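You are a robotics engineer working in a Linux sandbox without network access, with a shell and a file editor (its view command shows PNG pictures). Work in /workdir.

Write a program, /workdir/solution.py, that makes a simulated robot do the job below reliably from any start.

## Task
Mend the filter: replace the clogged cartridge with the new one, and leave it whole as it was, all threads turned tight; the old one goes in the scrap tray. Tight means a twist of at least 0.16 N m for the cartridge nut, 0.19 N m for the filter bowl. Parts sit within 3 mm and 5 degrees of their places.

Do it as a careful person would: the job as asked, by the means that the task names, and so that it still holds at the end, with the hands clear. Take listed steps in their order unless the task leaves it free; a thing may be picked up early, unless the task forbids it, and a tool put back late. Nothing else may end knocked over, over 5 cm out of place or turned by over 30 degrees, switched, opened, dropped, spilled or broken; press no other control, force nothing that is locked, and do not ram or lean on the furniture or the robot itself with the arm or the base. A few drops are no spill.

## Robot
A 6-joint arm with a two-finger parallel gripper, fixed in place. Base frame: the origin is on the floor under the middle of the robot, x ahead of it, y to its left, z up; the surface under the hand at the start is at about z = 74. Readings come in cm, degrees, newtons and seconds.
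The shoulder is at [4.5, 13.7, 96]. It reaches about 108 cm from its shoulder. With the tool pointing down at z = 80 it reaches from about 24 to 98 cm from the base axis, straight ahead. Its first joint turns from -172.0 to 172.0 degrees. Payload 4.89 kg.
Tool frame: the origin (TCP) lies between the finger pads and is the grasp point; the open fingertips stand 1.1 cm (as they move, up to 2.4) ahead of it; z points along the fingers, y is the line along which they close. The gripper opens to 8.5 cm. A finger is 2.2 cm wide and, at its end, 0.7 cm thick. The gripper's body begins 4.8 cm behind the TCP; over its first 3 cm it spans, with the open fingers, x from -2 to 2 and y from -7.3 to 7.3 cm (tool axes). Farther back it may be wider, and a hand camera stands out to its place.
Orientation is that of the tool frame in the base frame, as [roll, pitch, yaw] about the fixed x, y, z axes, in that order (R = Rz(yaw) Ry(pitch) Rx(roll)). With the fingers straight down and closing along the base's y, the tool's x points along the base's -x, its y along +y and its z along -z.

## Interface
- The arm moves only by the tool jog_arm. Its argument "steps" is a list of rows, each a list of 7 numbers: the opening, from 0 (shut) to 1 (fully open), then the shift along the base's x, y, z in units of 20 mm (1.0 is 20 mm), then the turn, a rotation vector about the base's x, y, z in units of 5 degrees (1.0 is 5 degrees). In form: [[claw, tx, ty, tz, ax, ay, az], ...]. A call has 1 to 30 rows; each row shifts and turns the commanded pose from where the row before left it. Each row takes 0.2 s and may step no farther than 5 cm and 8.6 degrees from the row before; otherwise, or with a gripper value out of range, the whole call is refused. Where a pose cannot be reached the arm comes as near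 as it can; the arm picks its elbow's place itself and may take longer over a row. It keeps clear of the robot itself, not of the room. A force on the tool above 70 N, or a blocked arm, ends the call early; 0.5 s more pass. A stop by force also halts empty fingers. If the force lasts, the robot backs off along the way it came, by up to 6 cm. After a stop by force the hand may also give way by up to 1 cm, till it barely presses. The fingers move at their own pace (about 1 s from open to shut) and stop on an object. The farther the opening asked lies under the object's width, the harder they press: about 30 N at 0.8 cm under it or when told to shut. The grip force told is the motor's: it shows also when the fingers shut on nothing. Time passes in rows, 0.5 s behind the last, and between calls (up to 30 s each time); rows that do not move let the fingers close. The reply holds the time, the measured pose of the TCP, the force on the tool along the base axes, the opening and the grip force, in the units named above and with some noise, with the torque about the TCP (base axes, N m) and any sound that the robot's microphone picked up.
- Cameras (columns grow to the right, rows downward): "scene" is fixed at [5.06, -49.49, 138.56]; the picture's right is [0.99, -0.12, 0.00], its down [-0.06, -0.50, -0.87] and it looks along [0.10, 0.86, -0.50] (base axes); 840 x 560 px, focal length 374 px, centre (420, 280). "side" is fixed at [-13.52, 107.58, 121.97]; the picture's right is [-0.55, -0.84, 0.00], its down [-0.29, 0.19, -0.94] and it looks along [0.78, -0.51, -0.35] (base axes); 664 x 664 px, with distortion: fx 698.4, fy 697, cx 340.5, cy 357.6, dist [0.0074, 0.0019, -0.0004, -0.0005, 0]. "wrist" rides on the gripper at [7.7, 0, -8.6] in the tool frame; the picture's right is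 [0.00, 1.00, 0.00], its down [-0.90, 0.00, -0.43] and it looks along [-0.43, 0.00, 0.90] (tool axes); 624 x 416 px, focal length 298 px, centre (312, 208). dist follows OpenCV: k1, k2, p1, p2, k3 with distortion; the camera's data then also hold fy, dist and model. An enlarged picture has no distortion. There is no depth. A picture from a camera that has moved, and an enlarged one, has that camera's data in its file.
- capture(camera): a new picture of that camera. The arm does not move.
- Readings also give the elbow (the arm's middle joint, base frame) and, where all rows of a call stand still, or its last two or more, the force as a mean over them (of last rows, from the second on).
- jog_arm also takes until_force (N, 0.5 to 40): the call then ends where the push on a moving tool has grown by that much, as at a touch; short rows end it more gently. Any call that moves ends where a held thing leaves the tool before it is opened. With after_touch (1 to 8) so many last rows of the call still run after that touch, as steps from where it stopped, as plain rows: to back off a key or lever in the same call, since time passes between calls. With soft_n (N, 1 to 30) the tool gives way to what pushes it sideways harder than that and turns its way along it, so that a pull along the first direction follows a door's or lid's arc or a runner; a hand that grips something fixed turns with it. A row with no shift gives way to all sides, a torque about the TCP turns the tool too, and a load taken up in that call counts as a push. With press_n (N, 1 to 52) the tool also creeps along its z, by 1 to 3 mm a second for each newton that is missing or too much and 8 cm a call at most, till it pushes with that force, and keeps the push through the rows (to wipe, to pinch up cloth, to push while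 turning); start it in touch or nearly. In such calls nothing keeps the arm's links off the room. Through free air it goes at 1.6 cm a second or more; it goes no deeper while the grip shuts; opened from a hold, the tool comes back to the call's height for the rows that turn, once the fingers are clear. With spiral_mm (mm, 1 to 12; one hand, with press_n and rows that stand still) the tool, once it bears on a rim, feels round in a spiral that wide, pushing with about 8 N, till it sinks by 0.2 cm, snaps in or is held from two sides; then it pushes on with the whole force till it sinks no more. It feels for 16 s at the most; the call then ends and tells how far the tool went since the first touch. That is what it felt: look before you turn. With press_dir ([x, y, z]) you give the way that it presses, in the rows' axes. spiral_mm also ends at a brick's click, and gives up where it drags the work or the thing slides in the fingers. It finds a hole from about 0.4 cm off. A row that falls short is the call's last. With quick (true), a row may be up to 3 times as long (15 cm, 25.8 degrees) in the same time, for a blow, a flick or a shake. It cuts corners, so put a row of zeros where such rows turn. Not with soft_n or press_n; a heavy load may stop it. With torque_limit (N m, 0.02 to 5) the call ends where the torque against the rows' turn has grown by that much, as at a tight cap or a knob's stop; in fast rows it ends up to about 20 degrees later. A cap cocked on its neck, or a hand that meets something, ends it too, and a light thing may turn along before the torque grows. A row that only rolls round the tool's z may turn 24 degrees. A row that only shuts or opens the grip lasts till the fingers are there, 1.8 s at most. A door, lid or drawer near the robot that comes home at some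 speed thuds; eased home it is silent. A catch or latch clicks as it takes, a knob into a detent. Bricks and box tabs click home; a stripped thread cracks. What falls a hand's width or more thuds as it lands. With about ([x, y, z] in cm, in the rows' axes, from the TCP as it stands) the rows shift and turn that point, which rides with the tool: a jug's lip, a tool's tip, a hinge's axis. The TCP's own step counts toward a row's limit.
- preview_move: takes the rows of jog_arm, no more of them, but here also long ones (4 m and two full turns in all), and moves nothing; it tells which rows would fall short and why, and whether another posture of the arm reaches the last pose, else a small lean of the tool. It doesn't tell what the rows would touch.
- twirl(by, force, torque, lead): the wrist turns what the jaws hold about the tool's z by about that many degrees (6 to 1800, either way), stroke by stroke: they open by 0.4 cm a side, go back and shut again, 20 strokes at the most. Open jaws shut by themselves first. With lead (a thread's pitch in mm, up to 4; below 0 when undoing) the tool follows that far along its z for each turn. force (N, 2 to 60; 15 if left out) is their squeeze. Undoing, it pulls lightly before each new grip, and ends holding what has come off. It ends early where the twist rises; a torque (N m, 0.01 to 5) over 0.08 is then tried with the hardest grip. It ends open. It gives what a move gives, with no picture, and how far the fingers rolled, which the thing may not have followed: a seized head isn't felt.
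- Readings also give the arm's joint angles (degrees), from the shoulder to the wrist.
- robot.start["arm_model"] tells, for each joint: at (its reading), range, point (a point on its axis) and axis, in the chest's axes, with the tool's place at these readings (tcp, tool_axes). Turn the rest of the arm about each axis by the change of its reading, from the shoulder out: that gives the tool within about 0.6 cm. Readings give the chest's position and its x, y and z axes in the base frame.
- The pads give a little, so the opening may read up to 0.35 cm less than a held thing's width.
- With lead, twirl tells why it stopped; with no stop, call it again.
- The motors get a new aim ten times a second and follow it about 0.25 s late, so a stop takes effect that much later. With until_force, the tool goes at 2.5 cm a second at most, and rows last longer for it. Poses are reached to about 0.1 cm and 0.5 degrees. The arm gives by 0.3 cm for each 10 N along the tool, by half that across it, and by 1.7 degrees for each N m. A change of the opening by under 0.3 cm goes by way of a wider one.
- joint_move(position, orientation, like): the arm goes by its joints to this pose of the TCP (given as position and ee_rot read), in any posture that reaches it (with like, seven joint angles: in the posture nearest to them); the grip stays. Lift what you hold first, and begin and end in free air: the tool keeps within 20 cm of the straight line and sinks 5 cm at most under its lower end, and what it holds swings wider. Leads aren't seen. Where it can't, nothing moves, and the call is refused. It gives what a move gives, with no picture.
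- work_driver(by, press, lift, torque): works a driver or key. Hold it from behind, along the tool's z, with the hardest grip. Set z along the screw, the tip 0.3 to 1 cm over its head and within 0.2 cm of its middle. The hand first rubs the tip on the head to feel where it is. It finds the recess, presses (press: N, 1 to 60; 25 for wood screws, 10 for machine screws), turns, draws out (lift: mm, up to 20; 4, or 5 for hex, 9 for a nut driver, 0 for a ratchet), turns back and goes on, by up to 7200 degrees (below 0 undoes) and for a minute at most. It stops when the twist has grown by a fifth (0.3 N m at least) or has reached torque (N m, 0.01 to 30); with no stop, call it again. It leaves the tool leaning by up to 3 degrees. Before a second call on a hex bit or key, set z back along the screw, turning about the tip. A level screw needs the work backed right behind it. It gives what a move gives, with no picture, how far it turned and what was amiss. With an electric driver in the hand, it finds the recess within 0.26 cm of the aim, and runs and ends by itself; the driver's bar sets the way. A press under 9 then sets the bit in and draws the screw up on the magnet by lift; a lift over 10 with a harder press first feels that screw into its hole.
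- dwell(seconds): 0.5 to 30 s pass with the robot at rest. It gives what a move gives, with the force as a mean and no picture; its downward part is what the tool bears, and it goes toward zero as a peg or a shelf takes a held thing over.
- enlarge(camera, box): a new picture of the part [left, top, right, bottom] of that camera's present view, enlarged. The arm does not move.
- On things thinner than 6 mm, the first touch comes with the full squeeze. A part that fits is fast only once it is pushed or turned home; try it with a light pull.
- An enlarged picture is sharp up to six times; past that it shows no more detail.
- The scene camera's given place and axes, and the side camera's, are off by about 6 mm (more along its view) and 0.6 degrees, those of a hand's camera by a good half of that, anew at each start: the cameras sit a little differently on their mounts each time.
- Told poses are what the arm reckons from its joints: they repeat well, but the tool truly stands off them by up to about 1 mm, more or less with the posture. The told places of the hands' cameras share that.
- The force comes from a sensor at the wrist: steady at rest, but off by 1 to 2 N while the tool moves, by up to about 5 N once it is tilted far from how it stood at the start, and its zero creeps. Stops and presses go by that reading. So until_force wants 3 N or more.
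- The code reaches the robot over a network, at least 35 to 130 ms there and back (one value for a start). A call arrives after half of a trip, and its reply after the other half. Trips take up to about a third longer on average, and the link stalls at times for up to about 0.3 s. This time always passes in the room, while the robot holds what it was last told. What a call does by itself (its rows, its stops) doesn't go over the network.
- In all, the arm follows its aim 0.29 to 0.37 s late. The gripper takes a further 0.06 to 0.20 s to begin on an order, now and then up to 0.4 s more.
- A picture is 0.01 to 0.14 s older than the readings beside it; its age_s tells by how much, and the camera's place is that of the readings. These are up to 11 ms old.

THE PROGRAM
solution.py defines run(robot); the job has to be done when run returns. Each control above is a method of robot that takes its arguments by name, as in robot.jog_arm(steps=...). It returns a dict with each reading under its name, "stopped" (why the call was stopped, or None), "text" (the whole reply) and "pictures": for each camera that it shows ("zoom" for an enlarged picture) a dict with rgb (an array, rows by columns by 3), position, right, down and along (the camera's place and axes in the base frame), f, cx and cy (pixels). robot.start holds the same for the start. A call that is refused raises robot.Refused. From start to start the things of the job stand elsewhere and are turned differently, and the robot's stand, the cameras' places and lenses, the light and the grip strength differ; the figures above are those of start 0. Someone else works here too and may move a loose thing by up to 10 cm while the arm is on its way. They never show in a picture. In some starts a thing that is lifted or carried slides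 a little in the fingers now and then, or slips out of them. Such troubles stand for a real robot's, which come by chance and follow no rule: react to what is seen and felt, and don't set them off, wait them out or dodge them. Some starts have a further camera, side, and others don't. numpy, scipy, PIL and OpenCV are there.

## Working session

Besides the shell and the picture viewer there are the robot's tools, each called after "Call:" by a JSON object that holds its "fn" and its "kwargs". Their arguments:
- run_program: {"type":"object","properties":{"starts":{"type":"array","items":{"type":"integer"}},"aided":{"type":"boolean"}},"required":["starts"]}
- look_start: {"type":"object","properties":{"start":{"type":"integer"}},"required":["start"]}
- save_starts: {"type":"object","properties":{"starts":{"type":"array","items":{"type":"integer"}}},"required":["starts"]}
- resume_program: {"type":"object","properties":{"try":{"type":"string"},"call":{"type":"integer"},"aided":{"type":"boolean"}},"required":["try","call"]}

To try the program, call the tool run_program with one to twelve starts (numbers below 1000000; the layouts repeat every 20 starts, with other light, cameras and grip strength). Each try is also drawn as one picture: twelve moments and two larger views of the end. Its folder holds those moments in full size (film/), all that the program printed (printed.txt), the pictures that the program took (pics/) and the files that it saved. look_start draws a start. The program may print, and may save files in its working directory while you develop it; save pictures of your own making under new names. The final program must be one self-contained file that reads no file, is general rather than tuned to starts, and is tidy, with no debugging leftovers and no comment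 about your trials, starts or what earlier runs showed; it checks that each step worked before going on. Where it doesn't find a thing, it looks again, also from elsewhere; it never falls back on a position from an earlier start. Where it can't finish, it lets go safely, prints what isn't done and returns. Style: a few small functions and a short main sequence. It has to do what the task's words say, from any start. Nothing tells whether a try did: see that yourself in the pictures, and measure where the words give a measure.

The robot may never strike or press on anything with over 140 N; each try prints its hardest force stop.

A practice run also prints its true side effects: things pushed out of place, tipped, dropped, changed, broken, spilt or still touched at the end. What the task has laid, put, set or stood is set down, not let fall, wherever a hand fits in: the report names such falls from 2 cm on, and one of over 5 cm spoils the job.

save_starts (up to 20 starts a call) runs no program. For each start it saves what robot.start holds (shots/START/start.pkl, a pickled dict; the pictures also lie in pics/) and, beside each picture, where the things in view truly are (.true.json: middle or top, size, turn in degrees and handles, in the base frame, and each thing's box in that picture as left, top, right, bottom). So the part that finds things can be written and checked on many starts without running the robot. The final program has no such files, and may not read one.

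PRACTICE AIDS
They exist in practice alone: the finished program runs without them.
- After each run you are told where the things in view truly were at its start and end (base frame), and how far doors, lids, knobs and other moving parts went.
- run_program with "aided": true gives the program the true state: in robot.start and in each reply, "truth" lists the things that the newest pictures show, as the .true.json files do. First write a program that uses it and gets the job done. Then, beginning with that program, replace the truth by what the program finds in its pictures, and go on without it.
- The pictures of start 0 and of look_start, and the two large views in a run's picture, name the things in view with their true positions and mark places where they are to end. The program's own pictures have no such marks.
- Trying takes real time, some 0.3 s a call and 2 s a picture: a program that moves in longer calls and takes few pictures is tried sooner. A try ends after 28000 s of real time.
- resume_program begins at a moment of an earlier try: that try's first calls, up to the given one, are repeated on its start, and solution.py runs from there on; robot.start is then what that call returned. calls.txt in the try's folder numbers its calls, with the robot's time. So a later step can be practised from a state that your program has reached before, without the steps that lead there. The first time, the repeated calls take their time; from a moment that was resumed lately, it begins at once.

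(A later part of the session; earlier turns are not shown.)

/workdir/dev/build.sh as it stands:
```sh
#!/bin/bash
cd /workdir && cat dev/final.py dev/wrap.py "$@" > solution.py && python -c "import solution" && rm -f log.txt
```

Call:
{"fn": "run_program", "kwargs": {"starts": [323,324,325,326,327,328,329,330,331,332,333,334]}}

```text
start 323: the program ran to its end; ended at 704 s after 333 calls; force stops 0; side effects: none; picture: runs/032_start323/film.png
truly, at the start (base frame, cm): new cartridge middle [69.4, 24.3, 76.7], turned -125.0 degrees; cartridge nut middle [66.5, 45.3, 83.8], turned -45.0 degrees; filter bowl middle [66.5, 45.3, 81.8], turned -45.0 degrees; clogged cartridge middle [66.5, 45.3, 80.1], turned -45.0 degrees; scrap top [55.9, 65.8, 74.4], turned -42.0 degrees
truly, at the end (base frame, cm): new cartridge middle [66.5, 45.3, 80.1], turned 69.0 degrees; cartridge nut middle [66.5, 45.3, 83.8], turned 32.0 degrees; filter bowl middle [66.5, 45.3, 81.8], turned -178.0 degrees; clogged cartridge middle [56.2, 66.2, 77.1], turned -22.0 degrees; scrap top [55.9, 65.8, 74.4], turned -42.0 degrees; scrap tray middle [55.9, 65.8, 75.7], turned -42.0 degrees

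start 324: the program ran to its end; ended at 710 s after 330 calls; force stops 0; side effects: none; picture: runs/032_start324/film.png
truly, at the start (base frame, cm): new cartridge middle [84.3, 40.1, 76.7], turned 127.0 degrees; cartridge nut middle [66.5, 45.3, 83.8], turned -45.0 degrees; filter bowl middle [66.5, 45.3, 81.8], turned -45.0 degrees; clogged cartridge middle [66.5, 45.3, 80.1], turned -45.0 degrees; scrap top [55.9, 65.8, 74.4], turned -42.0 degrees
truly, at the end (base frame, cm): new cartridge middle [66.4, 45.3, 80.1], turned -51.0 degrees; cartridge nut middle [66.5, 45.3, 83.8], turned 13.0 degrees; filter bowl middle [66.5, 45.3, 81.8], turned 177.0 degrees; clogged cartridge middle [56.2, 66.1, 77.1], turned -25.0 degrees; scrap top [55.9, 65.8, 74.4], turned -42.0 degrees; scrap tray middle [55.9, 65.8, 75.7], turned -42.0 degrees

start 325: the program ran to its end; ended at 821 s after 369 calls; force stops 0; side effects: none; picture: runs/032_start325/film.png
truly, at the start (base frame, cm): new cartridge middle [71.3, 35.8, 76.7], turned 94.0 degrees; cartridge nut middle [77.1, 41.7, 83.8], turned -45.0 degrees; filter bowl middle [77.1, 41.7, 81.8], turned -45.0 degrees; clogged cartridge middle [77.1, 41.7, 80.1], turned -45.0 degrees; scrap top [66.5, 62.2, 74.4], turned -42.0 degrees
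truly, at the end (base frame, cm): new cartridge middle [77.1, 41.8, 80.1], turned -116.0 degrees; cartridge nut middle [77.1, 41.7, 83.8], turned 28.0 degrees; filter bowl middle [77.1, 41.7, 81.8], turned 178.0 degrees; clogged cartridge middle [66.5, 62.5, 76.0], turned 133.0 degrees; scrap top [66.5, 62.2, 74.4], turned -42.0 degrees; scrap tray middle [66.5, 62.2, 75.7], turned -42.0 degrees
clogged cartridge: it slipped out of the fingers

start 326: the program ran to its end; ended at 704 s after 329 calls; force stops 0; side effects: none; picture: runs/032_start326/film.png
truly, at the start (base frame, cm): new cartridge middle [78.2, 31.6, 76.7], turned 150.0 degrees; cartridge nut middle [70.0, 48.8, 83.8], turned -45.0 degrees; filter bowl middle [70.0, 48.8, 81.8], turned -45.0 degrees; clogged cartridge middle [70.0, 48.8, 80.1], turned -45.0 degrees; scrap top [59.4, 69.3, 74.4], turned -42.0 degrees
truly, at the end (base frame, cm): new cartridge middle [70.1, 48.8, 80.1], turned -21.0 degrees; cartridge nut middle [70.0, 48.8, 83.8], turned 58.0 degrees; filter bowl middle [70.0, 48.8, 81.8], turned -180.0 degrees; clogged cartridge middle [59.6, 69.4, 77.1], turned -24.0 degrees; scrap top [59.4, 69.3, 74.4], turned -42.0 degrees; scrap tray middle [59.4, 69.3, 75.7], turned -42.0 degrees

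start 327: the program ran to its end; ended at 691 s after 333 calls; force stops 0; side effects: none; picture: runs/032_start327/film.png
truly, at the start (base frame, cm): new cartridge middle [75.4, 30.4, 76.7], turned 71.0 degrees; cartridge nut middle [62.9, 41.7, 83.8], turned -45.0 degrees; filter bowl middle [62.9, 41.7, 81.8], turned -45.0 degrees; clogged cartridge middle [62.9, 41.7, 80.1], turned -45.0 degrees; scrap top [52.3, 62.2, 74.4], turned -42.0 degrees
truly, at the end (base frame, cm): new cartridge middle [62.9, 41.7, 80.1], turned -115.0 degrees; cartridge nut middle [62.9, 41.7, 83.8], turned 39.0 degrees; filter bowl middle [62.9, 41.7, 81.8], turned 176.0 degrees; clogged cartridge middle [52.6, 62.7, 77.1], turned -21.0 degrees; scrap top [52.3, 62.2, 74.4], turned -42.0 degrees; scrap tray middle [52.3, 62.2, 75.7], turned -42.0 degrees

start 328: the program ran to its end; ended at 710 s after 334 calls; force stops 0; side effects: none; picture: runs/032_start328/film.png
truly, at the start (base frame, cm): new cartridge middle [50.5, 42.6, 76.7], turned 165.0 degrees; cartridge nut middle [62.9, 34.6, 83.8], turned -45.0 degrees; filter bowl middle [62.9, 34.6, 81.8], turned -45.0 degrees; clogged cartridge middle [62.9, 34.6, 80.1], turned -45.0 degrees; scrap top [52.3, 55.2, 74.4], turned -42.0 degrees
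truly, at the end (base frame, cm): new cartridge middle [62.9, 34.6, 80.1], turned 43.0 degrees; cartridge nut middle [62.9, 34.6, 83.8], turned 43.0 degrees; filter bowl middle [62.9, 34.6, 81.8], turned 179.0 degrees; clogged cartridge middle [52.6, 55.5, 77.1], turned -18.0 degrees; scrap top [52.3, 55.2, 74.4], turned -42.0 degrees; scrap tray middle [52.3, 55.2, 75.7], turned -42.0 degrees

start 329: the program ran to its end; ended at 741 s after 339 calls; force stops 0; side effects: none; picture: runs/032_start329/film.png
truly, at the start (base frame, cm): new cartridge middle [51.1, 36.7, 76.7], turned 43.0 degrees; cartridge nut middle [59.4, 45.3, 83.8], turned -45.0 degrees; filter bowl middle [59.4, 45.3, 81.8], turned -45.0 degrees; clogged cartridge middle [59.4, 45.3, 80.1], turned -45.0 degrees; scrap top [48.8, 65.8, 74.4], turned -42.0 degrees
truly, at the end (base frame, cm): new cartridge middle [59.4, 45.3, 80.1], turned -166.0 degrees; cartridge nut middle [59.4, 45.3, 83.8], turned 32.0 degrees; filter bowl middle [59.4, 45.3, 81.8], turned 178.0 degrees; clogged cartridge middle [48.8, 66.1, 77.1], turned -20.0 degrees; scrap top [48.8, 65.8, 74.4], turned -42.0 degrees; scrap tray middle [48.8, 65.8, 75.7], turned -42.0 degrees
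new cartridge: it is not where it was seen

start 330: the program ran to its end; ended at 724 s after 330 calls; force stops 0; side effects: none; picture: runs/032_start330/film.png
truly, at the start (base frame, cm): new cartridge middle [48.7, 31.0, 76.7], turned 91.0 degrees; cartridge nut middle [55.8, 41.7, 83.8], turned -45.0 degrees; filter bowl middle [55.8, 41.7, 81.8], turned -45.0 degrees; clogged cartridge middle [55.8, 41.7, 80.1], turned -45.0 degrees; scrap top [45.2, 62.2, 74.4], turned -42.0 degrees
truly, at the end (base frame, cm): new cartridge middle [55.9, 41.7, 80.1], turned -165.0 degrees; cartridge nut middle [55.8, 41.7, 83.8], turned 23.0 degrees; filter bowl middle [55.8, 41.7, 81.8], turned -178.0 degrees; clogged cartridge middle [45.3, 62.5, 77.1], turned -21.0 degrees; scrap top [45.2, 62.2, 74.4], turned -42.0 degrees; scrap tray middle [45.2, 62.2, 75.7], turned -42.0 degrees

start 331: the program ran to its end; ended at 730 s after 328 calls; force stops 0; side effects: none; picture: runs/032_start331/film.png
truly, at the start (base frame, cm): new cartridge middle [54.7, 49.1, 76.7], turned -136.0 degrees; cartridge nut middle [66.5, 52.3, 83.8], turned -45.0 degrees; filter bowl middle [66.5, 52.3, 81.8], turned -45.0 degrees; clogged cartridge middle [66.5, 52.3, 80.1], turned -45.0 degrees; scrap top [55.9, 72.8, 74.4], turned -42.0 degrees
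truly, at the end (base frame, cm): new cartridge middle [66.5, 52.3, 80.1], turned 61.0 degrees; cartridge nut middle [66.5, 52.3, 83.8], turned 33.0 degrees; filter bowl middle [66.5, 52.3, 81.8], turned 178.0 degrees; clogged cartridge middle [56.0, 73.1, 77.1], turned -24.0 degrees; scrap top [55.9, 72.8, 74.4], turned -42.0 degrees; scrap tray middle [55.9, 72.8, 75.7], turned -42.0 degrees

start 332: the program ran to its end; ended at 715 s after 331 calls; force stops 0; side effects: none; picture: runs/032_start332/film.png
truly, at the start (base frame, cm): new cartridge middle [55.5, 34.4, 76.7], turned -179.0 degrees; cartridge nut middle [70.0, 34.7, 83.8], turned -45.0 degrees; filter bowl middle [70.0, 34.7, 81.8], turned -45.0 degrees; clogged cartridge middle [70.0, 34.7, 80.1], turned -45.0 degrees; scrap top [59.4, 55.2, 74.4], turned -42.0 degrees
truly, at the end (base frame, cm): new cartridge middle [70.0, 34.7, 80.1], turned 91.0 degrees; cartridge nut middle [70.0, 34.7, 83.8], turned 31.0 degrees; filter bowl middle [70.0, 34.7, 81.8], turned 177.0 degrees; clogged cartridge middle [59.7, 55.5, 77.1], turned -20.0 degrees; scrap top [59.4, 55.2, 74.4], turned -42.0 degrees; scrap tray middle [59.4, 55.2, 75.7], turned -42.0 degrees

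start 333: the program ran to its end; ended at 724 s after 334 calls; force stops 0; side effects: none; picture: runs/032_start333/film.png
truly, at the start (base frame, cm): new cartridge middle [62.2, 56.2, 76.7], turned -36.0 degrees; cartridge nut middle [55.9, 48.8, 83.8], turned -45.0 degrees; filter bowl middle [55.9, 48.8, 81.8], turned -45.0 degrees; clogged cartridge middle [55.9, 48.8, 80.1], turned -45.0 degrees; scrap top [45.3, 69.3, 74.4], turned -42.0 degrees
truly, at the end (base frame, cm): new cartridge middle [55.8, 48.8, 80.1], turned -122.0 degrees; cartridge nut middle [55.9, 48.8, 83.8], turned 61.0 degrees; filter bowl middle [55.9, 48.8, 81.8], turned 179.0 degrees; clogged cartridge middle [45.5, 69.4, 77.1], turned -21.0 degrees; scrap top [45.3, 69.3, 74.4], turned -42.0 degrees; scrap tray middle [45.3, 69.3, 75.7], turned -42.0 degrees

start 334: the program ran to its end; ended at 738 s after 329 calls; force stops 0; side effects: none; picture: runs/032_start334/film.png
truly, at the start (base frame, cm): new cartridge middle [82.9, 26.3, 76.7], turned -5.0 degrees; cartridge nut middle [70.0, 41.7, 83.8], turned -45.0 degrees; filter bowl middle [70.0, 41.7, 81.8], turned -45.0 degrees; clogged cartridge middle [70.0, 41.7, 80.1], turned -45.0 degrees; scrap top [59.4, 62.2, 74.4], turned -42.0 degrees
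truly, at the end (base frame, cm): new cartridge middle [70.0, 41.7, 80.1], turned -175.0 degrees; cartridge nut middle [70.0, 41.7, 83.8], turned 32.0 degrees; filter bowl middle [70.0, 41.7, 81.8], turned 178.0 degrees; clogged cartridge middle [59.6, 62.6, 77.1], turned -22.0 degrees; scrap top [59.4, 62.3, 74.4], turned -42.0 degrees; scrap tray middle [59.4, 62.3, 75.7], turned -42.0 degrees
```

```bash
cd /workdir && ls runs | tail -3 && wc -l solution.py dev/final.py && for r in runs/032_*; do echo -n "$(grep -c 'rose to the torque' $r/log.txt) "; done; echo; grep -l "Stopped\|CRASH" runs/03[012]_*/log.txt; cat dev/drops.py
```

```text
032_start332
032_start333
032_start334
  766 solution.py
  713 dev/final.py
 1479 total
2 2 2 2 2 2 2 2 2 2 2 2 

import random as _random
_PLAN=None
_CHOICES=[[('filterbowl','set_down'),('newc','put_on')],[('filterbowl','put_on'),('cloggedc','scrap')],[('cnut','put_on'),('newc','put_on')],[('cnut','set_down'),('filterbowl','put_on')],[('cnut','put_on'),('filterbowl','set_down')]]
def HOOK(spy,name,k,part,names):
    global _PLAN,_RND
    if _PLAN is None:
        _RND=_random.Random(str(spy.start['pictures']['scene']['position'])); _PLAN=list(_RND.choice(_CHOICES))
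    if name=='capture' and part and spy.T:
        t=[t for n,t in spy.T.items() if n.replace('cartridge','c').replace(' ','')==part]
        if t: L('HOOK before',np.round(t[0]['centre'],1).tolist())
    if name!='jog_arm' or len(names)<2 or names[0]!='travel' or (part,names[1]) not in _PLAN: return
    rows=k['steps']
    if rows[0][0]>0 or np.hypot(*rows[0][1:3])*len(rows)<2: return
    _PLAN.remove((part,names[1]))
    rows=rows[:22]; i=_RND.randrange(0,len(rows)); rows=rows[:i+3]+[[0]*7 for _ in range(8)]
    for r in rows[i:i+3]: r[0]=min(1,(spy.last['gripper_width']+1.5)/8.5)
    k['steps']=rows; L('HOOK drop',part,names[1],i,len(rows)-8)
```

```bash
cd /workdir && dev/build.sh dev/drops.py && wc -l solution.py
```

```text
784 solution.py
```

Call:
{"fn": "run_program", "kwargs": {"starts": [252,263,265,266,267,268,269,270,271,273,275,276], "aided": true}}

```text
start 252: the program ran to its end; ended at 937 s after 425 calls; force stops 0; side effects: none; picture: runs/033_start252/film.png
truly, at the start (base frame, cm): new cartridge middle [55.5, 34.4, 76.7], turned -179.0 degrees; cartridge nut middle [70.0, 34.6, 83.8], turned -45.0 degrees; filter bowl middle [70.0, 34.6, 81.8], turned -45.0 degrees; clogged cartridge middle [70.0, 34.6, 80.1], turned -45.0 degrees; scrap top [59.4, 55.2, 74.4], turned -42.0 degrees
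truly, at the end (base frame, cm): new cartridge middle [70.1, 34.6, 80.1], turned -20.0 degrees; cartridge nut middle [70.0, 34.6, 83.8], turned -80.0 degrees; filter bowl middle [70.0, 34.6, 81.8], turned 176.0 degrees; clogged cartridge middle [59.5, 55.3, 77.1], turned -20.0 degrees; scrap top [59.4, 55.2, 74.4], turned -42.0 degrees; scrap tray middle [59.4, 55.2, 75.7], turned -42.0 degrees
new cartridge: it slipped out of the fingers
new cartridge: it lay on its side
cartridge nut: it slipped out of the fingers
cartridge nut, on the filter: the fingers did not close on it

start 263: the program ran to its end; ended at 1052 s after 461 calls; force stops 0; side effects: none; picture: runs/033_start263/film.png
truly, at the start (base frame, cm): new cartridge middle [69.4, 24.3, 76.7], turned -125.0 degrees; cartridge nut middle [66.5, 45.3, 83.8], turned -45.0 degrees; filter bowl middle [66.5, 45.3, 81.8], turned -45.0 degrees; clogged cartridge middle [66.5, 45.3, 80.1], turned -45.0 degrees; scrap top [55.9, 65.8, 74.4], turned -42.0 degrees
truly, at the end (base frame, cm): new cartridge middle [66.5, 45.3, 80.1], turned 67.0 degrees; cartridge nut middle [66.5, 45.3, 83.8], turned -107.0 degrees; filter bowl middle [66.5, 45.3, 81.8], turned -54.0 degrees; clogged cartridge middle [56.1, 66.2, 77.1], turned -22.0 degrees; scrap top [55.9, 65.8, 74.4], turned -42.0 degrees; scrap tray middle [55.9, 65.8, 75.7], turned -42.0 degrees
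cartridge nut: it slipped out of the fingers
cartridge nut: it lay on its side
filter bowl: it slipped out of the fingers
filter bowl, on the filter: the fingers did not close on it
filter bowl: the fingers did not pass it
filter bowl: the fingers did not pass it
filter bowl: the fingers did not pass it

start 265: the program ran to its end; ended at 890 s after 420 calls; force stops 0; side effects: none; picture: runs/033_start265/film.png
truly, at the start (base frame, cm): new cartridge middle [71.3, 35.8, 76.7], turned 94.0 degrees; cartridge nut middle [77.1, 41.7, 83.8], turned -45.0 degrees; filter bowl middle [77.1, 41.7, 81.8], turned -45.0 degrees; clogged cartridge middle [77.1, 41.7, 80.1], turned -45.0 degrees; scrap top [66.4, 62.3, 74.4], turned -42.0 degrees
truly, at the end (base frame, cm): new cartridge middle [77.1, 41.8, 80.1], turned -46.0 degrees; cartridge nut middle [77.1, 41.7, 83.8], turned 73.0 degrees; filter bowl middle [77.1, 41.7, 81.8], turned 180.0 degrees; clogged cartridge middle [66.7, 62.4, 77.1], turned -23.0 degrees; scrap top [66.4, 62.3, 74.4], turned -42.0 degrees; scrap tray middle [66.4, 62.3, 75.7], turned -42.0 degrees
new cartridge: it slipped out of the fingers
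new cartridge, on the filter: the fingers did not close on it
cartridge nut: it slipped out of the fingers
cartridge nut, on the filter: the fingers did not close on it
cartridge nut: the fingers did not pass it

start 266: the program ran to its end; ended at 1266 s after 572 calls; force stops 1, the hardest at 99 N; side effects: none; picture: runs/033_start266/film.png
truly, at the start (base frame, cm): new cartridge middle [78.2, 31.6, 76.7], turned 150.0 degrees; cartridge nut middle [70.0, 48.8, 83.8], turned -45.0 degrees; filter bowl middle [70.0, 48.8, 81.8], turned -45.0 degrees; clogged cartridge middle [70.0, 48.8, 80.1], turned -45.0 degrees; scrap top [59.4, 69.3, 74.4], turned -42.0 degrees
truly, at the end (base frame, cm): new cartridge middle [70.0, 48.7, 80.1], turned -67.0 degrees; cartridge nut middle [70.0, 48.8, 83.8], turned -151.0 degrees; filter bowl middle [70.0, 48.8, 81.8], turned 133.0 degrees; clogged cartridge middle [59.6, 69.5, 77.1], turned -24.0 degrees; scrap top [59.4, 69.3, 74.4], turned -42.0 degrees; scrap tray middle [59.4, 69.3, 75.7], turned -42.0 degrees
filter bowl: it slipped out of the fingers
cartridge nut: it slipped out of the fingers
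cartridge nut, on the filter: the fingers did not close on it
cartridge nut: it was out of reach
cartridge nut: the fingers did not pass it
cartridge nut: the fingers did not close on it
cartridge nut: it did not go on
cartridge nut: it is not where it was seen
cartridge nut: it was out of reach
cartridge nut: it is not where it was seen
cartridge nut: it lay on its side

start 267: the program ran to its end; ended at 1228 s after 574 calls; force stops 0; side effects: vf scrap was pushed out of place; picture: runs/033_start267/film.png
truly, at the start (base frame, cm): new cartridge middle [75.4, 30.3, 76.7], turned 71.0 degrees; cartridge nut middle [62.9, 41.7, 83.8], turned -45.0 degrees; filter bowl middle [62.9, 41.7, 81.8], turned -45.0 degrees; clogged cartridge middle [62.9, 41.7, 80.1], turned -45.0 degrees; scrap top [52.3, 62.2, 74.4], turned -42.0 degrees
truly, at the end (base frame, cm): new cartridge middle [63.0, 41.8, 80.1], turned -103.0 degrees; cartridge nut middle [62.9, 41.7, 83.8], turned 92.0 degrees; filter bowl middle [62.9, 41.7, 81.8], turned -73.0 degrees; clogged cartridge middle [63.3, 61.9, 77.1], turned -27.0 degrees; scrap top [63.1, 61.5, 74.4], turned -84.0 degrees; scrap tray middle [63.1, 61.5, 75.7], turned -84.0 degrees
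cartridge nut: it slipped out of the fingers
cartridge nut, on the filter: the fingers did not close on it
cartridge nut: the fingers did not close on it
cartridge nut: the fingers did not close on it
cartridge nut: it stood on its head
cartridge nut: it lay on its side
filter bowl: it slipped out of the fingers
filter bowl: it did not go on

start 268: the program ran to its end; ended at 1001 s after 449 calls; force stops 0; side effects: none; picture: runs/033_start268/film.png
truly, at the start (base frame, cm): new cartridge middle [50.4, 42.6, 76.7], turned 165.0 degrees; cartridge nut middle [62.9, 34.7, 83.8], turned -45.0 degrees; filter bowl middle [62.9, 34.7, 81.8], turned -45.0 degrees; clogged cartridge middle [62.9, 34.7, 80.1], turned -45.0 degrees; scrap top [52.3, 55.2, 74.4], turned -42.0 degrees
truly, at the end (base frame, cm): new cartridge middle [62.9, 34.6, 80.1], turned 120.0 degrees; cartridge nut middle [62.9, 34.7, 83.8], turned 36.0 degrees; filter bowl middle [62.9, 34.7, 81.8], turned -162.0 degrees; clogged cartridge middle [52.5, 55.3, 77.1], turned -18.0 degrees; scrap top [52.3, 55.2, 74.4], turned -42.0 degrees; scrap tray middle [52.3, 55.2, 75.7], turned -42.0 degrees
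filter bowl: it slipped out of the fingers
new cartridge: it slipped out of the fingers
new cartridge, on the filter: the fingers did not close on it
new cartridge: it lay on its side
new cartridge: it lay on its side

start 269: the program ran to its end; ended at 1496 s after 639 calls; force stops 0; side effects: vf old was dropped, not set down; picture: runs/033_start269/film.png
truly, at the start (base frame, cm): new cartridge middle [51.1, 36.7, 76.7], turned 43.0 degrees; cartridge nut middle [59.4, 45.3, 83.8], turned -45.0 degrees; filter bowl middle [59.4, 45.3, 81.8], turned -45.0 degrees; clogged cartridge middle [59.4, 45.3, 80.1], turned -45.0 degrees; scrap top [48.8, 65.8, 74.4], turned -42.0 degrees
truly, at the end (base frame, cm): new cartridge middle [51.1, 36.7, 76.7], turned 43.0 degrees; cartridge nut middle [59.2, 26.8, 74.9], turned -131.0 degrees; filter bowl middle [42.5, 45.4, 78.4], turned 14.0 degrees; clogged cartridge middle [49.8, 48.3, 75.7], turned -144.0 degrees; scrap top [48.8, 65.8, 74.4], turned -42.0 degrees
clogged cartridge: it slipped out of the fingers
clogged cartridge: it is not where it was seen
clogged cartridge: the fingers did not close on it
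clogged cartridge: cannot see the clogged cartridge
clogged cartridge: the fingers did not close on it
clogged cartridge: cannot see the clogged cartridge
clogged cartridge: the fingers did not close on it
clogged cartridge: cannot see the clogged cartridge
clogged cartridge: the fingers did not close on it
clogged cartridge: cannot see the clogged cartridge
clogged cartridge: the fingers did not close on it
clogged cartridge: cannot see the clogged cartridge
clogged cartridge: the fingers did not close on it
clogged cartridge: cannot see the clogged cartridge
Stopped: too many mishaps with the clogged cartridge. Not done: scrap the clogged cartridge, mount the new cartridge, mount the cartridge nut, mount the filter bowl

start 270: the program ran to its end; ended at 871 s after 402 calls; force stops 0; side effects: none; picture: runs/033_start270/film.png
truly, at the start (base frame, cm): new cartridge middle [48.7, 31.0, 76.7], turned 91.0 degrees; cartridge nut middle [55.9, 41.7, 83.8], turned -45.0 degrees; filter bowl middle [55.9, 41.7, 81.8], turned -45.0 degrees; clogged cartridge middle [55.9, 41.7, 80.1], turned -45.0 degrees; scrap top [45.3, 62.2, 74.4], turned -42.0 degrees
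truly, at the end (base frame, cm): new cartridge middle [55.9, 41.6, 80.1], turned -118.0 degrees; cartridge nut middle [55.9, 41.7, 83.8], turned 19.0 degrees; filter bowl middle [55.9, 41.7, 81.8], turned -101.0 degrees; clogged cartridge middle [45.4, 62.4, 77.1], turned -20.0 degrees; scrap top [45.3, 62.2, 74.4], turned -42.0 degrees; scrap tray middle [45.3, 62.2, 75.7], turned -42.0 degrees
cartridge nut: it slipped out of the fingers
filter bowl: it slipped out of the fingers
filter bowl, on the filter: the fingers did not close on it

start 271: the program ran to its end; ended at 842 s after 395 calls; force stops 0; side effects: none; picture: runs/033_start271/film.png
truly, at the start (base frame, cm): new cartridge middle [54.7, 49.1, 76.7], turned -136.0 degrees; cartridge nut middle [66.5, 52.3, 83.8], turned -45.0 degrees; filter bowl middle [66.5, 52.3, 81.8], turned -45.0 degrees; clogged cartridge middle [66.5, 52.3, 80.1], turned -45.0 degrees; scrap top [55.9, 72.8, 74.4], turned -42.0 degrees
truly, at the end (base frame, cm): new cartridge middle [66.5, 52.4, 80.1], turned 135.0 degrees; cartridge nut middle [66.5, 52.3, 83.8], turned 36.0 degrees; filter bowl middle [66.5, 52.3, 81.8], turned -105.0 degrees; clogged cartridge middle [56.1, 73.0, 77.1], turned -24.0 degrees; scrap top [55.9, 72.8, 74.4], turned -42.0 degrees; scrap tray middle [55.9, 72.8, 75.7], turned -42.0 degrees
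filter bowl: it slipped out of the fingers
cartridge nut: it slipped out of the fingers

start 273: the program ran to its end; ended at 966 s after 442 calls; force stops 0; side effects: none; picture: runs/033_start273/film.png
truly, at the start (base frame, cm): new cartridge middle [62.2, 56.2, 76.7], turned -36.0 degrees; cartridge nut middle [55.8, 48.8, 83.8], turned -45.0 degrees; filter bowl middle [55.8, 48.8, 81.8], turned -45.0 degrees; clogged cartridge middle [55.8, 48.8, 80.1], turned -45.0 degrees; scrap top [45.2, 69.3, 74.4], turned -42.0 degrees
truly, at the end (base frame, cm): new cartridge middle [55.9, 48.8, 80.1], turned -122.0 degrees; cartridge nut middle [55.8, 48.8, 83.8], turned 85.0 degrees; filter bowl middle [55.8, 48.8, 81.8], turned 59.0 degrees; clogged cartridge middle [45.4, 69.7, 77.1], turned -21.0 degrees; scrap top [45.2, 69.3, 74.4], turned -42.0 degrees; scrap tray middle [45.2, 69.3, 75.7], turned -42.0 degrees
filter bowl: it slipped out of the fingers
filter bowl, on the filter: the fingers did not close on it
filter bowl: it lay on its side
cartridge nut: it slipped out of the fingers
cartridge nut, on the filter: the fingers did not close on it

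start 275: the program ran to its end; ended at 1099 s after 494 calls; force stops 0; side effects: none; picture: runs/033_start275/film.png
truly, at the start (base frame, cm): new cartridge middle [66.0, 26.4, 76.7], turned 81.0 degrees; cartridge nut middle [55.9, 48.8, 83.8], turned -45.0 degrees; filter bowl middle [55.9, 48.8, 81.8], turned -45.0 degrees; clogged cartridge middle [55.9, 48.8, 80.1], turned -45.0 degrees
truly, at the end (base frame, cm): new cartridge middle [55.9, 48.8, 80.1], turned 175.0 degrees; cartridge nut middle [55.9, 48.8, 83.8], turned -114.0 degrees; filter bowl middle [55.9, 48.8, 81.8], turned -175.0 degrees; clogged cartridge middle [45.3, 69.5, 77.1], turned -21.0 degrees; scrap top [45.3, 69.3, 74.4], turned -42.0 degrees; scrap tray middle [45.3, 69.3, 75.7], turned -42.0 degrees
new cartridge: it slipped out of the fingers
new cartridge: it lay on its side
cartridge nut: it slipped out of the fingers
cartridge nut: the fingers did not pass it
cartridge nut: it stood on its head
cartridge nut: it lay on its side

start 276: the program ran to its end; ended at 840 s after 406 calls; force stops 0; side effects: none; picture: runs/033_start276/film.png
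truly, at the start (base frame, cm): new cartridge middle [55.9, 30.1, 76.7], turned -74.0 degrees; cartridge nut middle [55.9, 41.7, 83.8], turned -45.0 degrees; filter bowl middle [55.9, 41.7, 81.8], turned -45.0 degrees; clogged cartridge middle [55.9, 41.7, 80.1], turned -45.0 degrees; scrap top [45.3, 62.2, 74.4], turned -42.0 degrees
truly, at the end (base frame, cm): new cartridge middle [55.9, 41.7, 80.1], turned 40.0 degrees; cartridge nut middle [55.9, 41.7, 83.8], turned 78.0 degrees; filter bowl middle [55.9, 41.7, 81.8], turned 178.0 degrees; clogged cartridge middle [45.4, 62.5, 77.1], turned -19.0 degrees; scrap top [45.3, 62.2, 74.4], turned -42.0 degrees; scrap tray middle [45.3, 62.2, 75.7], turned -42.0 degrees
new cartridge: it slipped out of the fingers
new cartridge, on the filter: the fingers did not close on it
cartridge nut: it slipped out of the fingers
cartridge nut, on the filter: the fingers did not close on it
```

```bash
cd /workdir; echo 266; grep -n -B14 -A10 -i "70 N\|above 70\|force on the tool passed\|blocked\|too great" runs/033_start266/log.txt | cut -c1-230 | head -60; grep -n "stopped" runs/033_start266/log.txt | grep -v "as much as was asked\|torque\|twist" | cut -c1-260
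```

```text
266
339-   = find_part [0.65, [71.49, 56.68], [0.0, 0.0, 1.0]] cpu1.4
340-272 cnut travel<pick_up<fetch t547.0 p[71.52, 56.71, 89.85] r[-179.7, -0.3, -136.8] F[0.9, 1.0, -0.1] Tz0.0 w8.47 g0
341-HOOK before [71.7, 56.9, 74.9]
342-273 cnut look<see_below<pick_up PIC
343-   = find_part [0.7, [71.63, 56.78], [0.0, 0.0, 1.0]] cpu0.6
344-274 cnut lower<pick_up<fetch t553.0 p[71.54, 56.69, 78.83] r[-179.7, -0.3, -136.8] F[0.6, 0.3, 0.6] Tz0.02 w8.47 g0
345-HOOK before [71.7, 56.9, 74.9]
346-275 cnut look<see_below<pick_up PIC
347-   = find_part [0.63, [71.51, 56.82], [0.0, 0.0, 1.0]] cpu0.6
348-276 cnut pick_up<fetch<mount t554.5 p[71.57, 56.87, 78.8] r[-179.7, -0.3, -136.8] F[1.0, 1.1, 0.5] Tz0.0 w8.47 g0
349-277 cnut open<grip_crosswise<pick_up t556.0 p[71.57, 56.86, 78.8] r[-179.7, -0.3, -136.8] F[0.93, 0.54, 0.37] Tz0.0 w4.86 g0
350-278 cnut lower<grip_crosswise<pick_up t557.7 p[71.59, 56.87, 76.53] r[-179.7, -0.3, -136.8] F[0.2, 0.4, 0.8] Tz0.0 w4.86 g0
351-279 cnut open<take<grip_crosswise t559.1 p[71.6, 56.87, 76.55] r[-179.7, -0.3, -136.8] F[0.33, 0.48, 0.66] Tz-0.01 w2.47 g35
352-280 cnut open<grip_crosswise<pick_up t560.4 p[71.6, 56.87, 76.55] r[-179.7, -0.3, -136.8] F[0.28, 0.46, 0.72] Tz-0.01 w4.48 g0
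353:281 cnut grip_crosswise<pick_up<fetch t561.6 p[73.76, 56.89, 76.75] r[179.3, 2.4, -177.6] F[5.5, 2.1, -3.3] Tz0.2 w4.48 g0 stops so far: 1, the hardest at 99 N stopped in row 4: the force on the tool passed its limit at 99 N (
354-282 cnut open<take<grip_crosswise t562.9 p[73.68, 56.83, 76.88] r[179.5, 2.0, -178.6] F[1.42, 0.38, 0.0] Tz-0.01 w0.0 g25 stops so far: 1, the hardest at 99 N
355-283 cnut open<take<grip_crosswise t564.6 p[73.79, 56.93, 76.93] r[179.3, 2.2, -178.4] F[3.61, 3.18, -0.42] Tz0.15 w4.86 g0 stops so far: 1, the hardest at 99 N
356-PRINT cartridge nut: the fingers did not close on it
357-284 cnut travel<overlook<search t567.0 p[73.64, 56.86, 89.79] r[-179.9, -0.3, -178.6] F[0.6, 0.5, -0.1] Tz-0.02 w4.9 g0 stops so far: 1, the hardest at 99 N
358-285 cnut travel<overlook<search t569.9 p[55.82, 44.38, 105.97] r[-179.6, -0.6, -142.6] F[0.2, 0.6, 0.2] Tz-0.02 w4.9 g0 stops so far: 1, the hardest at 99 N
359-286 cnut open<look<search t571.3 p[55.83, 44.39, 105.98] r[-179.6, -0.7, -142.6] F[0.73, 0.77, 0.38] Tz-0.01 w8.51 g0 stops so far: 1, the hardest at 99 N
360-HOOK before [71.1, 56.7, 74.9]
361-287 cnut look<search<locate PIC
362-   = find_part [0.5, [71.23, 56.78], [0.0, 0.0, 1.0]] cpu1.3
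363-288 cnut travel<overlook<search t575.6 p[51.19, 69.16, 105.98] r[-179.7, -0.8, -127.6] F[0.6, -0.1, 0.4] Tz0.0 w8.51 g0 stops so far: 1, the hardest at 99 N
353:281 cnut grip_crosswise<pick_up<fetch t561.6 p[73.76, 56.89, 76.75] r[179.3, 2.4, -177.6] F[5.5, 2.1, -3.3] Tz0.2 w4.48 g0 stops so far: 1, the hardest at 99 N stopped in row 4: the force on the tool passed its limit at 99 N (the readings are from after th
```

```bash
cd /workdir && echo 267; n=$(grep -n "HOOK drop" runs/033_start267/log.txt | head -1 | cut -d: -f1); sed -n "$n,$((n+85))p" runs/033_start267/log.txt | cut -c1-170
```

```text
267
HOOK drop cnut set_down 2 5
149 cnut travel<set_down<park t270.1 p[58.29, 43.17, 90.04] r[-179.9, 0.0, -33.7] F[-0.05, 0.28, 0.2] Tz-0.01 w0.0 g24 heard: thud
150 cnut open<travel<set_down t272.1 p[58.29, 43.17, 90.04] r[-179.9, 0.0, -33.7] F[0.03, 0.28, -0.1] Tz-0.01 w8.49 g0
PRINT cartridge nut: it slipped out of the fingers
151 cnut travel<overlook<search t274.8 p[47.92, 31.86, 105.94] r[179.8, -0.2, -56.2] F[-0.2, 0.2, -0.1] Tz0.0 w8.49 g0
HOOK before [59.6, 55.5, 74.9]
152 cnut look<search<free_spot PIC
   = find_spot [1.0, [44.38, 47.99], None] cpu0.0
153 cnut travel<take_off<fetch t278.0 p[62.98, 41.73, 89.91] r[179.7, -0.1, -146.3] F[-0.9, -0.1, -0.4] Tz0.01 w8.49 g0
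154 cnut open<grip_mounted<take_off t279.7 p[62.98, 41.72, 89.92] r[179.7, 0.0, -146.3] F[-0.62, -0.45, -0.24] Tz0.0 w4.07 g0
155 cnut grip_mounted<take_off<fetch t280.6 p[62.98, 41.72, 89.92] r[179.7, 0.0, -146.3] F[-0.39, -0.47, -0.11] Tz0.0 w4.07 g0
156 cnut grip_mounted<take_off<fetch t282.9 p[62.99, 41.73, 89.93] r[179.8, 0.1, 45.0] F[-0.7, 0.0, 0.6] Tz0.0 w4.07 g0
157 cnut lower<grip_mounted<take_off t285.4 p[62.96, 41.68, 85.41] r[179.8, 0.1, 45.3] F[0.0, 0.7, 0.8] Tz0.0 w4.07 g0
158 cnut open<take<grip_mounted t287.1 p[62.94, 41.7, 85.41] r[179.9, 0.0, 45.3] F[-0.75, 0.73, 0.53] Tz0.01 w0.55 g30
159 cnut open<take<grip_mounted t288.6 p[62.95, 41.69, 85.42] r[179.9, 0.0, 45.3] F[-0.35, 0.25, 0.44] Tz-0.02 w4.83 g0
PRINT cartridge nut, on the filter: the fingers did not close on it
160 cnut travel<overlook<search t289.9 p[62.96, 41.7, 89.91] r[179.9, 0.0, 45.3] F[-0.2, -0.2, -0.2] Tz-0.02 w4.83 g0
161 cnut travel<overlook<search t296.6 p[62.93, 41.66, 104.61] r[179.8, 0.2, -79.7] F[-1.0, -0.1, 0.0] Tz-0.03 w4.83 g0
162 cnut travel<overlook<search t297.9 p[62.91, 41.69, 106.06] r[-179.9, -0.1, -56.4] F[-0.5, 0.1, -0.5] Tz-0.02 w4.83 g0
163 cnut open<look<search t299.4 p[62.91, 41.69, 106.06] r[-179.9, -0.1, -56.4] F[0.0, -0.09, -0.46] Tz-0.02 w8.51 g0
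HOOK before [59.6, 55.5, 74.9]
164 cnut look<search<locate PIC
   = find_part [0.67, [59.81, 55.81], [0.0, 0.0, 1.0]] cpu1.1
165 cnut travel<pick_up<fetch t310.0 p[59.82, 55.85, 89.89] r[179.8, -0.3, -131.7] F[-0.7, 0.0, 0.3] Tz-0.01 w8.51 g0
HOOK before [59.6, 55.5, 74.9]
166 cnut look<see_below<pick_up PIC
   = find_part [0.75, [59.92, 55.54], [0.0, 0.0, 1.0]] cpu0.4
167 cnut lower<pick_up<fetch t315.9 p[59.82, 55.84, 78.82] r[179.8, -0.3, -131.7] F[-0.8, 0.2, 0.7] Tz0.0 w8.51 g0
HOOK before [59.6, 55.5, 74.9]
168 cnut look<see_below<pick_up PIC
   = find_part [0.79, [59.83, 55.48], [0.0, 0.0, 1.0]] cpu0.4
169 cnut pick_up<fetch<park t317.3 p[59.85, 55.48, 78.84] r[179.8, -0.3, -131.7] F[-0.7, -0.5, 0.4] Tz0.0 w8.51 g0
170 cnut open<grip_crosswise<pick_up t318.8 p[59.85, 55.48, 78.85] r[179.8, -0.3, -131.7] F[-0.6, -0.17, 0.57] Tz0.0 w4.83 g0
171 cnut lower<grip_crosswise<pick_up t320.5 p[59.85, 55.49, 76.51] r[179.8, -0.3, -131.7] F[-0.7, 0.1, 1.2] Tz0.01 w4.83 g0
172 cnut open<take<grip_crosswise t326.2 p[59.89, 55.55, 76.79] r[180.0, 0.1, -131.6] F[-0.7, 1.2, 5.12] Tz0.01 w2.71 g31
173 cnut open<grip_crosswise<pick_up t327.9 p[59.89, 55.55, 76.79] r[179.9, 0.1, -131.6] F[-0.62, 0.35, -0.51] Tz-0.01 w4.44 g0
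174 cnut grip_crosswise<pick_up<fetch t329.4 p[59.84, 55.5, 76.59] r[179.7, 0.1, 138.0] F[-0.2, 0.2, 2.7] Tz0.03 w4.49 g1
175 cnut open<take<grip_crosswise t331.5 p[59.92, 55.56, 76.83] r[179.7, 0.0, 137.9] F[-0.69, 0.23, 5.7] Tz-0.01 w0.28 g25
176 cnut open<take<grip_crosswise t333.4 p[59.91, 55.54, 76.84] r[179.8, 0.0, 137.9] F[-1.22, -0.14, 0.67] Tz-0.01 w4.92 g0
PRINT cartridge nut: the fingers did not close on it
177 cnut travel<overlook<search t335.9 p[59.88, 55.46, 89.55] r[179.8, 0.0, 137.9] F[-0.8, 0.5, -0.4] Tz-0.01 w4.92 g0
178 cnut travel<overlook<search t339.2 p[47.94, 31.83, 106.04] r[179.8, 0.0, 124.0] F[-0.5, -0.2, 0.4] Tz-0.02 w4.92 g0
179 cnut open<look<search t340.7 p[47.85, 31.86, 106.03] r[179.9, 0.0, 124.0] F[-0.46, 0.23, 0.73] Tz-0.01 w8.51 g0
HOOK before [60.8, 52.8, 74.9]
180 cnut look<search<free_spot PIC
   = find_spot [1.03, [61.35, 20.91], None] cpu0.0
181 cnut travel<overlook<search t343.7 p[59.8, 55.49, 106.04] r[179.9, -0.1, 133.1] F[-0.7, -0.6, -0.2] Tz-0.01 w8.51 g0
HOOK before [60.8, 52.8, 74.9]
182 cnut look<search<locate PIC
   = find_part [0.5, [60.93, 52.5], [0.0, 0.0, 1.0]] cpu2.3
183 cnut travel<overlook<search t348.9 p[72.31, 38.06, 106.01] r[179.7, -0.2, -151.9] F[-0.8, 0.4, 0.1] Tz-0.02 w8.51 g0
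HOOK before [60.8, 52.8, 74.9]
184 cnut look<search<locate PIC
   = find_part [0.56, [61.32, 52.75], [0.0, 0.0, 1.0]] cpu1.7
185 cnut travel<overlook<search t353.6 p[45.11, 41.92, 106.08] r[179.8, 0.2, -137.0] F[-1.1, 0.4, 0.1] Tz-0.01 w8.51 g0
HOOK before [60.8, 52.8, 74.9]
186 cnut look<search<locate PIC
   = find_part [0.45, [61.09, 52.64], [0.0, 0.0, 1.0]] cpu2.8
187 cnut travel<overlook<search t359.4 p[43.42, 69.07, 105.98] r[180.0, -0.1, -122.1] F[0.0, 0.5, 0.1] Tz-0.03 w8.51 g0
HOOK before [60.8, 52.8, 74.9]
188 cnut look<search<locate PIC
   = find_part [0.57, [61.03, 53.03], [0.0, 0.0, 1.0]] cpu2.1
189 cnut travel<overlook<search t364.1 p[63.09, 58.45, 105.99] r[179.6, 0.1, -137.2] F[-0.8, -0.3, 0.7] Tz-0.02 w8.51 g0
HOOK before [60.8, 52.8, 74.9]
190 cnut look<search<locate PIC
   = find_part [0.51, [61.26, 52.85], [0.0, 0.0, 1.0]] cpu2.0
191 cnut travel<overlook<search t369.9 p[56.82, 23.99, 105.97] r[-179.9, 0.1, -67.1] F[-0.6, 0.0, 0.4] Tz0.0 w8.51 g0
HOOK before [60.8, 52.8, 74.9]
192 cnut look<search<locate PIC
   = find_part [0.54, [61.02, 53.04], [0.0, 0.0, 1.0]] cpu1.4
193 cnut travel<overlook<search t375.7 p[28.21, 54.81, 105.94] r[179.8, 0.3, 152.9] F[-1.0, 0.1, 0.1] Tz-0.01 w8.51 g0
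HOOK before [60.8, 52.8, 74.9]
194 cnut look<search<locate PIC
   = find_part [0.45, [60.77, 52.5], [0.97, 0.26, 0.0]] cpu3.0
195 cnut travel<overlook<search t382.1 p[59.8, 55.41, 105.93] r[179.8, -0.3, -137.1] F[-1.6, -0.4, 0.4] Tz-0.02 w8.51 g0
HOOK before [60.8, 52.8, 74.9]
196 cnut look<search<locate PIC
   = find_part [0.56, [61.27, 52.88], [0.0, 0.0, 1.0]] cpu1.9
197 cnut travel<overlook<search t387.2 p[59.79, 55.51, 106.05] r[179.8, -0.1, -47.1] F[-0.4, -0.2, -0.5] Tz-0.02 w8.51 g0
HOOK before [60.8, 52.8, 74.9]
198 cnut look<search<locate PIC
   = find_part [0.55, [60.8, 53.21], [0.0, 0.0, 1.0]] cpu1.3
199 cnut travel<pick_up<fetch t396.0 p[61.01, 52.99, 89.88] r[180.0, -0.1, 176.2] F[-0.3, -0.2, 0.0] Tz-0.02 w8.51 g0
HOOK before [60.8, 52.8, 74.9]
200 cnut look<see_below<pick_up PIC
   = find_part [0.66, [61.09, 52.72], [0.0, 0.0, 1.0]] cpu0.7
```

```bash
cd /workdir && echo 269; n=$(grep -n "HOOK drop" runs/033_start269/log.txt | head -1 | cut -d: -f1); sed -n "$n,$((n+200))p" runs/033_start269/log.txt | grep -v "travel<overlook\|HOOK before" | cut -c1-150 | head -90
```

```text
269
HOOK drop cloggedc scrap 4 7
165 cloggedc travel<scrap t310.1 p[51.76, 59.99, 92.23] r[179.9, 0.0, -133.8] F[0.13, -0.67, -0.68] Tz0.0 w0.0 g28 heard: thud
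166 cloggedc open<travel<scrap t312.3 p[51.76, 59.99, 92.23] r[179.9, 0.0, -133.8] F[0.11, -0.55, -0.63] Tz0.0 w8.51 g0
PRINT clogged cartridge: it slipped out of the fingers
168 cloggedc look<search<find_tray PIC
   = find_box [0.86, [48.94, 66.18], None] cpu0.0
170 cloggedc look<search<locate PIC
   = find_part [0.54, [49.98, 48.59], [-0.5, 0.87, 0.0]] cpu1.6
172 cloggedc look<search<locate PIC
   = find_part [0.41, [49.57, 49.01], [-0.5, 0.87, 0.0]] cpu1.3
174 cloggedc look<search<locate PIC
   = find_part [0.56, [49.84, 48.28], [-0.5, 0.87, 0.0]] cpu1.4
176 cloggedc look<search<locate PIC
   = find_part [0.36, [49.41, 48.36], [-0.5, 0.87, 0.0]] cpu1.4
178 cloggedc look<search<locate PIC
   = find_part [0.09, [57.65, 50.24], [0.71, 0.71, 0.0]] cpu1.6
180 cloggedc look<search<locate PIC
   = find_part [0.13, [57.66, 50.24], [0.71, 0.71, 0.0]] cpu1.5
182 cloggedc look<search<locate PIC
   = find_part [0.33, [50.35, 48.11], [-0.5, 0.87, 0.0]] cpu1.6
184 cloggedc look<search<locate PIC
   = find_part [0.29, [49.65, 48.34], [0.71, -0.71, -0.0]] cpu1.8
186 cloggedc look<search<locate PIC
   = find_part [0.41, [49.6, 48.44], [-0.5, 0.87, 0.0]] cpu1.3
188 cloggedc look<search<locate PIC
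   = find_part [0.59, [50.05, 48.51], [-0.5, 0.87, 0.0]] cpu1.2
190 cloggedc look<search<locate PIC
   = find_part [0.41, [49.63, 49.0], [-0.5, 0.87, 0.0]] cpu1.3
192 cloggedc look<search<locate PIC
   = find_part [0.66, [49.74, 48.36], [-0.5, 0.87, 0.0]] cpu1.5
193 cloggedc travel<pick_up<fetch t385.7 p[49.72, 48.34, 89.88] r[-179.8, 0.1, 153.8] F[0.6, -0.7, -0.6] Tz0.0 w8.51 g0
194 cloggedc look<see_below<pick_up PIC
   = find_part [0.29, [54.9, 47.94], [0.71, 0.71, 0.0]] cpu0.6
PRINT clogged cartridge: it is not where it was seen
196 cloggedc look<search<find_tray PIC
   = find_box [0, None, None] cpu0.0
198 cloggedc look<search<find_tray PIC
   = find_box [0, None, None] cpu0.0
200 cloggedc look<search<find_tray PIC
   = find_box [0, None, None] cpu0.0
202 cloggedc look<search<find_tray PIC
   = find_box [0.87, [48.65, 65.98], None] cpu0.0
204 cloggedc look<search<locate PIC
   = find_part [0.5, [49.87, 48.9], [-0.5, 0.87, 0.0]] cpu1.8
206 cloggedc look<search<locate PIC
   = find_part [0.5, [49.66, 48.28], [0.71, -0.71, -0.0]] cpu1.3
208 cloggedc look<search<locate PIC
   = find_part [0.29, [49.47, 47.97], [0.71, -0.71, -0.0]] cpu1.5
210 cloggedc look<search<locate PIC
   = find_part [0.27, [49.52, 48.15], [0.71, -0.71, -0.0]] cpu1.6
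212 cloggedc look<search<locate PIC
   = find_part [0.17, [49.37, 49.24], [0.0, 0.0, 1.0]] cpu1.5
214 cloggedc look<search<locate PIC
   = find_part [0.19, [33.71, 13.51], [0.71, -0.71, -0.0]] cpu1.6
216 cloggedc look<search<locate PIC
   = find_part [0.1, [12.06, 35.01], [-0.71, 0.71, 0.0]] cpu1.5
218 cloggedc look<search<locate PIC
   = find_part [0.38, [49.5, 48.4], [0.71, -0.71, -0.0]] cpu1.7
220 cloggedc look<search<locate PIC
   = find_part [0.57, [50.21, 48.08], [-0.5, 0.87, 0.0]] cpu1.3
222 cloggedc look<search<locate PIC
   = find_part [0.45, [49.76, 48.82], [-0.5, 0.87, 0.0]] cpu1.6
224 cloggedc look<search<locate PIC
   = find_part [0.48, [49.67, 48.25], [0.71, -0.71, -0.0]] cpu1.3
226 cloggedc look<search<locate PIC
   = find_part [0.31, [49.47, 48.43], [0.71, -0.71, -0.0]] cpu2.3
228 cloggedc look<search<locate PIC
   = find_part [0.28, [49.38, 48.24], [0.71, -0.71, -0.0]] cpu1.0
230 cloggedc look<search<locate PIC
   = find_part [0.27, [49.47, 49.28], [0.0, 0.0, 1.0]] cpu1.4
232 cloggedc look<search<locate PIC
   = find_part [0.18, [33.72, 13.53], [0.71, -0.71, -0.0]] cpu1.5
234 cloggedc look<search<locate PIC
   = find_part [0.11, [12.28, 34.76], [-0.71, 0.71, 0.0]] cpu1.4
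236 cloggedc look<search<locate PIC
   = find_part [0.32, [49.45, 48.35], [0.71, -0.71, -0.0]] cpu1.4
238 cloggedc look<search<locate PIC
   = find_part [0.53, [49.91, 48.57], [0.0, 0.0, 1.0]] cpu1.3
239 cloggedc travel<pick_up<fetch t495.2 p[49.9, 48.53, 89.9] r[-179.8, -0.1, -156.5] F[0.3, -0.7, -0.2] Tz0.02 w8.51 g0
240 cloggedc look<see_below<pick_up PIC
   = find_part [0.4, [49.46, 48.31], [-0.5, 0.87, 0.0]] cpu0.5
241 cloggedc travel<grip_fallen<pick_up t498.9 p[49.5, 48.3, 89.93] r[-179.9, 0.0, -60.9] F[0.2, -0.9, -0.5] Tz-0.01 w8.51 g0
242 cloggedc open<grip_fallen<pick_up t500.5 p[49.48, 48.32, 89.94] r[-179.9, 0.0, -60.9] F[0.35, -1.0, -0.34] Tz0.0 w5.4 g0
243 cloggedc lower<grip_fallen<pick_up t505.2 p[49.48, 48.32, 80.66] r[-180.0, 0.0, -60.9] F[0.7, -0.2, 1.0] Tz0.0 w5.4 g0 stopped in row 21: the forc
244 cloggedc open<take<grip_fallen t507.1 p[49.47, 48.32, 80.66] r[-180.0, 0.0, -60.9] F[0.03, -0.38, 0.11] Tz0.01 w0.0 g27
245 cloggedc open<take<grip_fallen t508.9 p[49.47, 48.32, 80.66] r[-180.0, 0.0, -60.9] F[0.01, -0.36, -0.03] Tz0.0 w5.77 g0
PRINT clogged cartridge: the fingers did not close on it
248 cloggedc open<look<search t515.9 p[69.07, 28.24, 106.02] r[-180.0, 0.1, -158.5] F[-0.36, -0.21, -0.73] Tz0.0 w8.51 g0
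249 cloggedc look<search<find_tray PIC
   = find_box [0, None, None] cpu0.0
```

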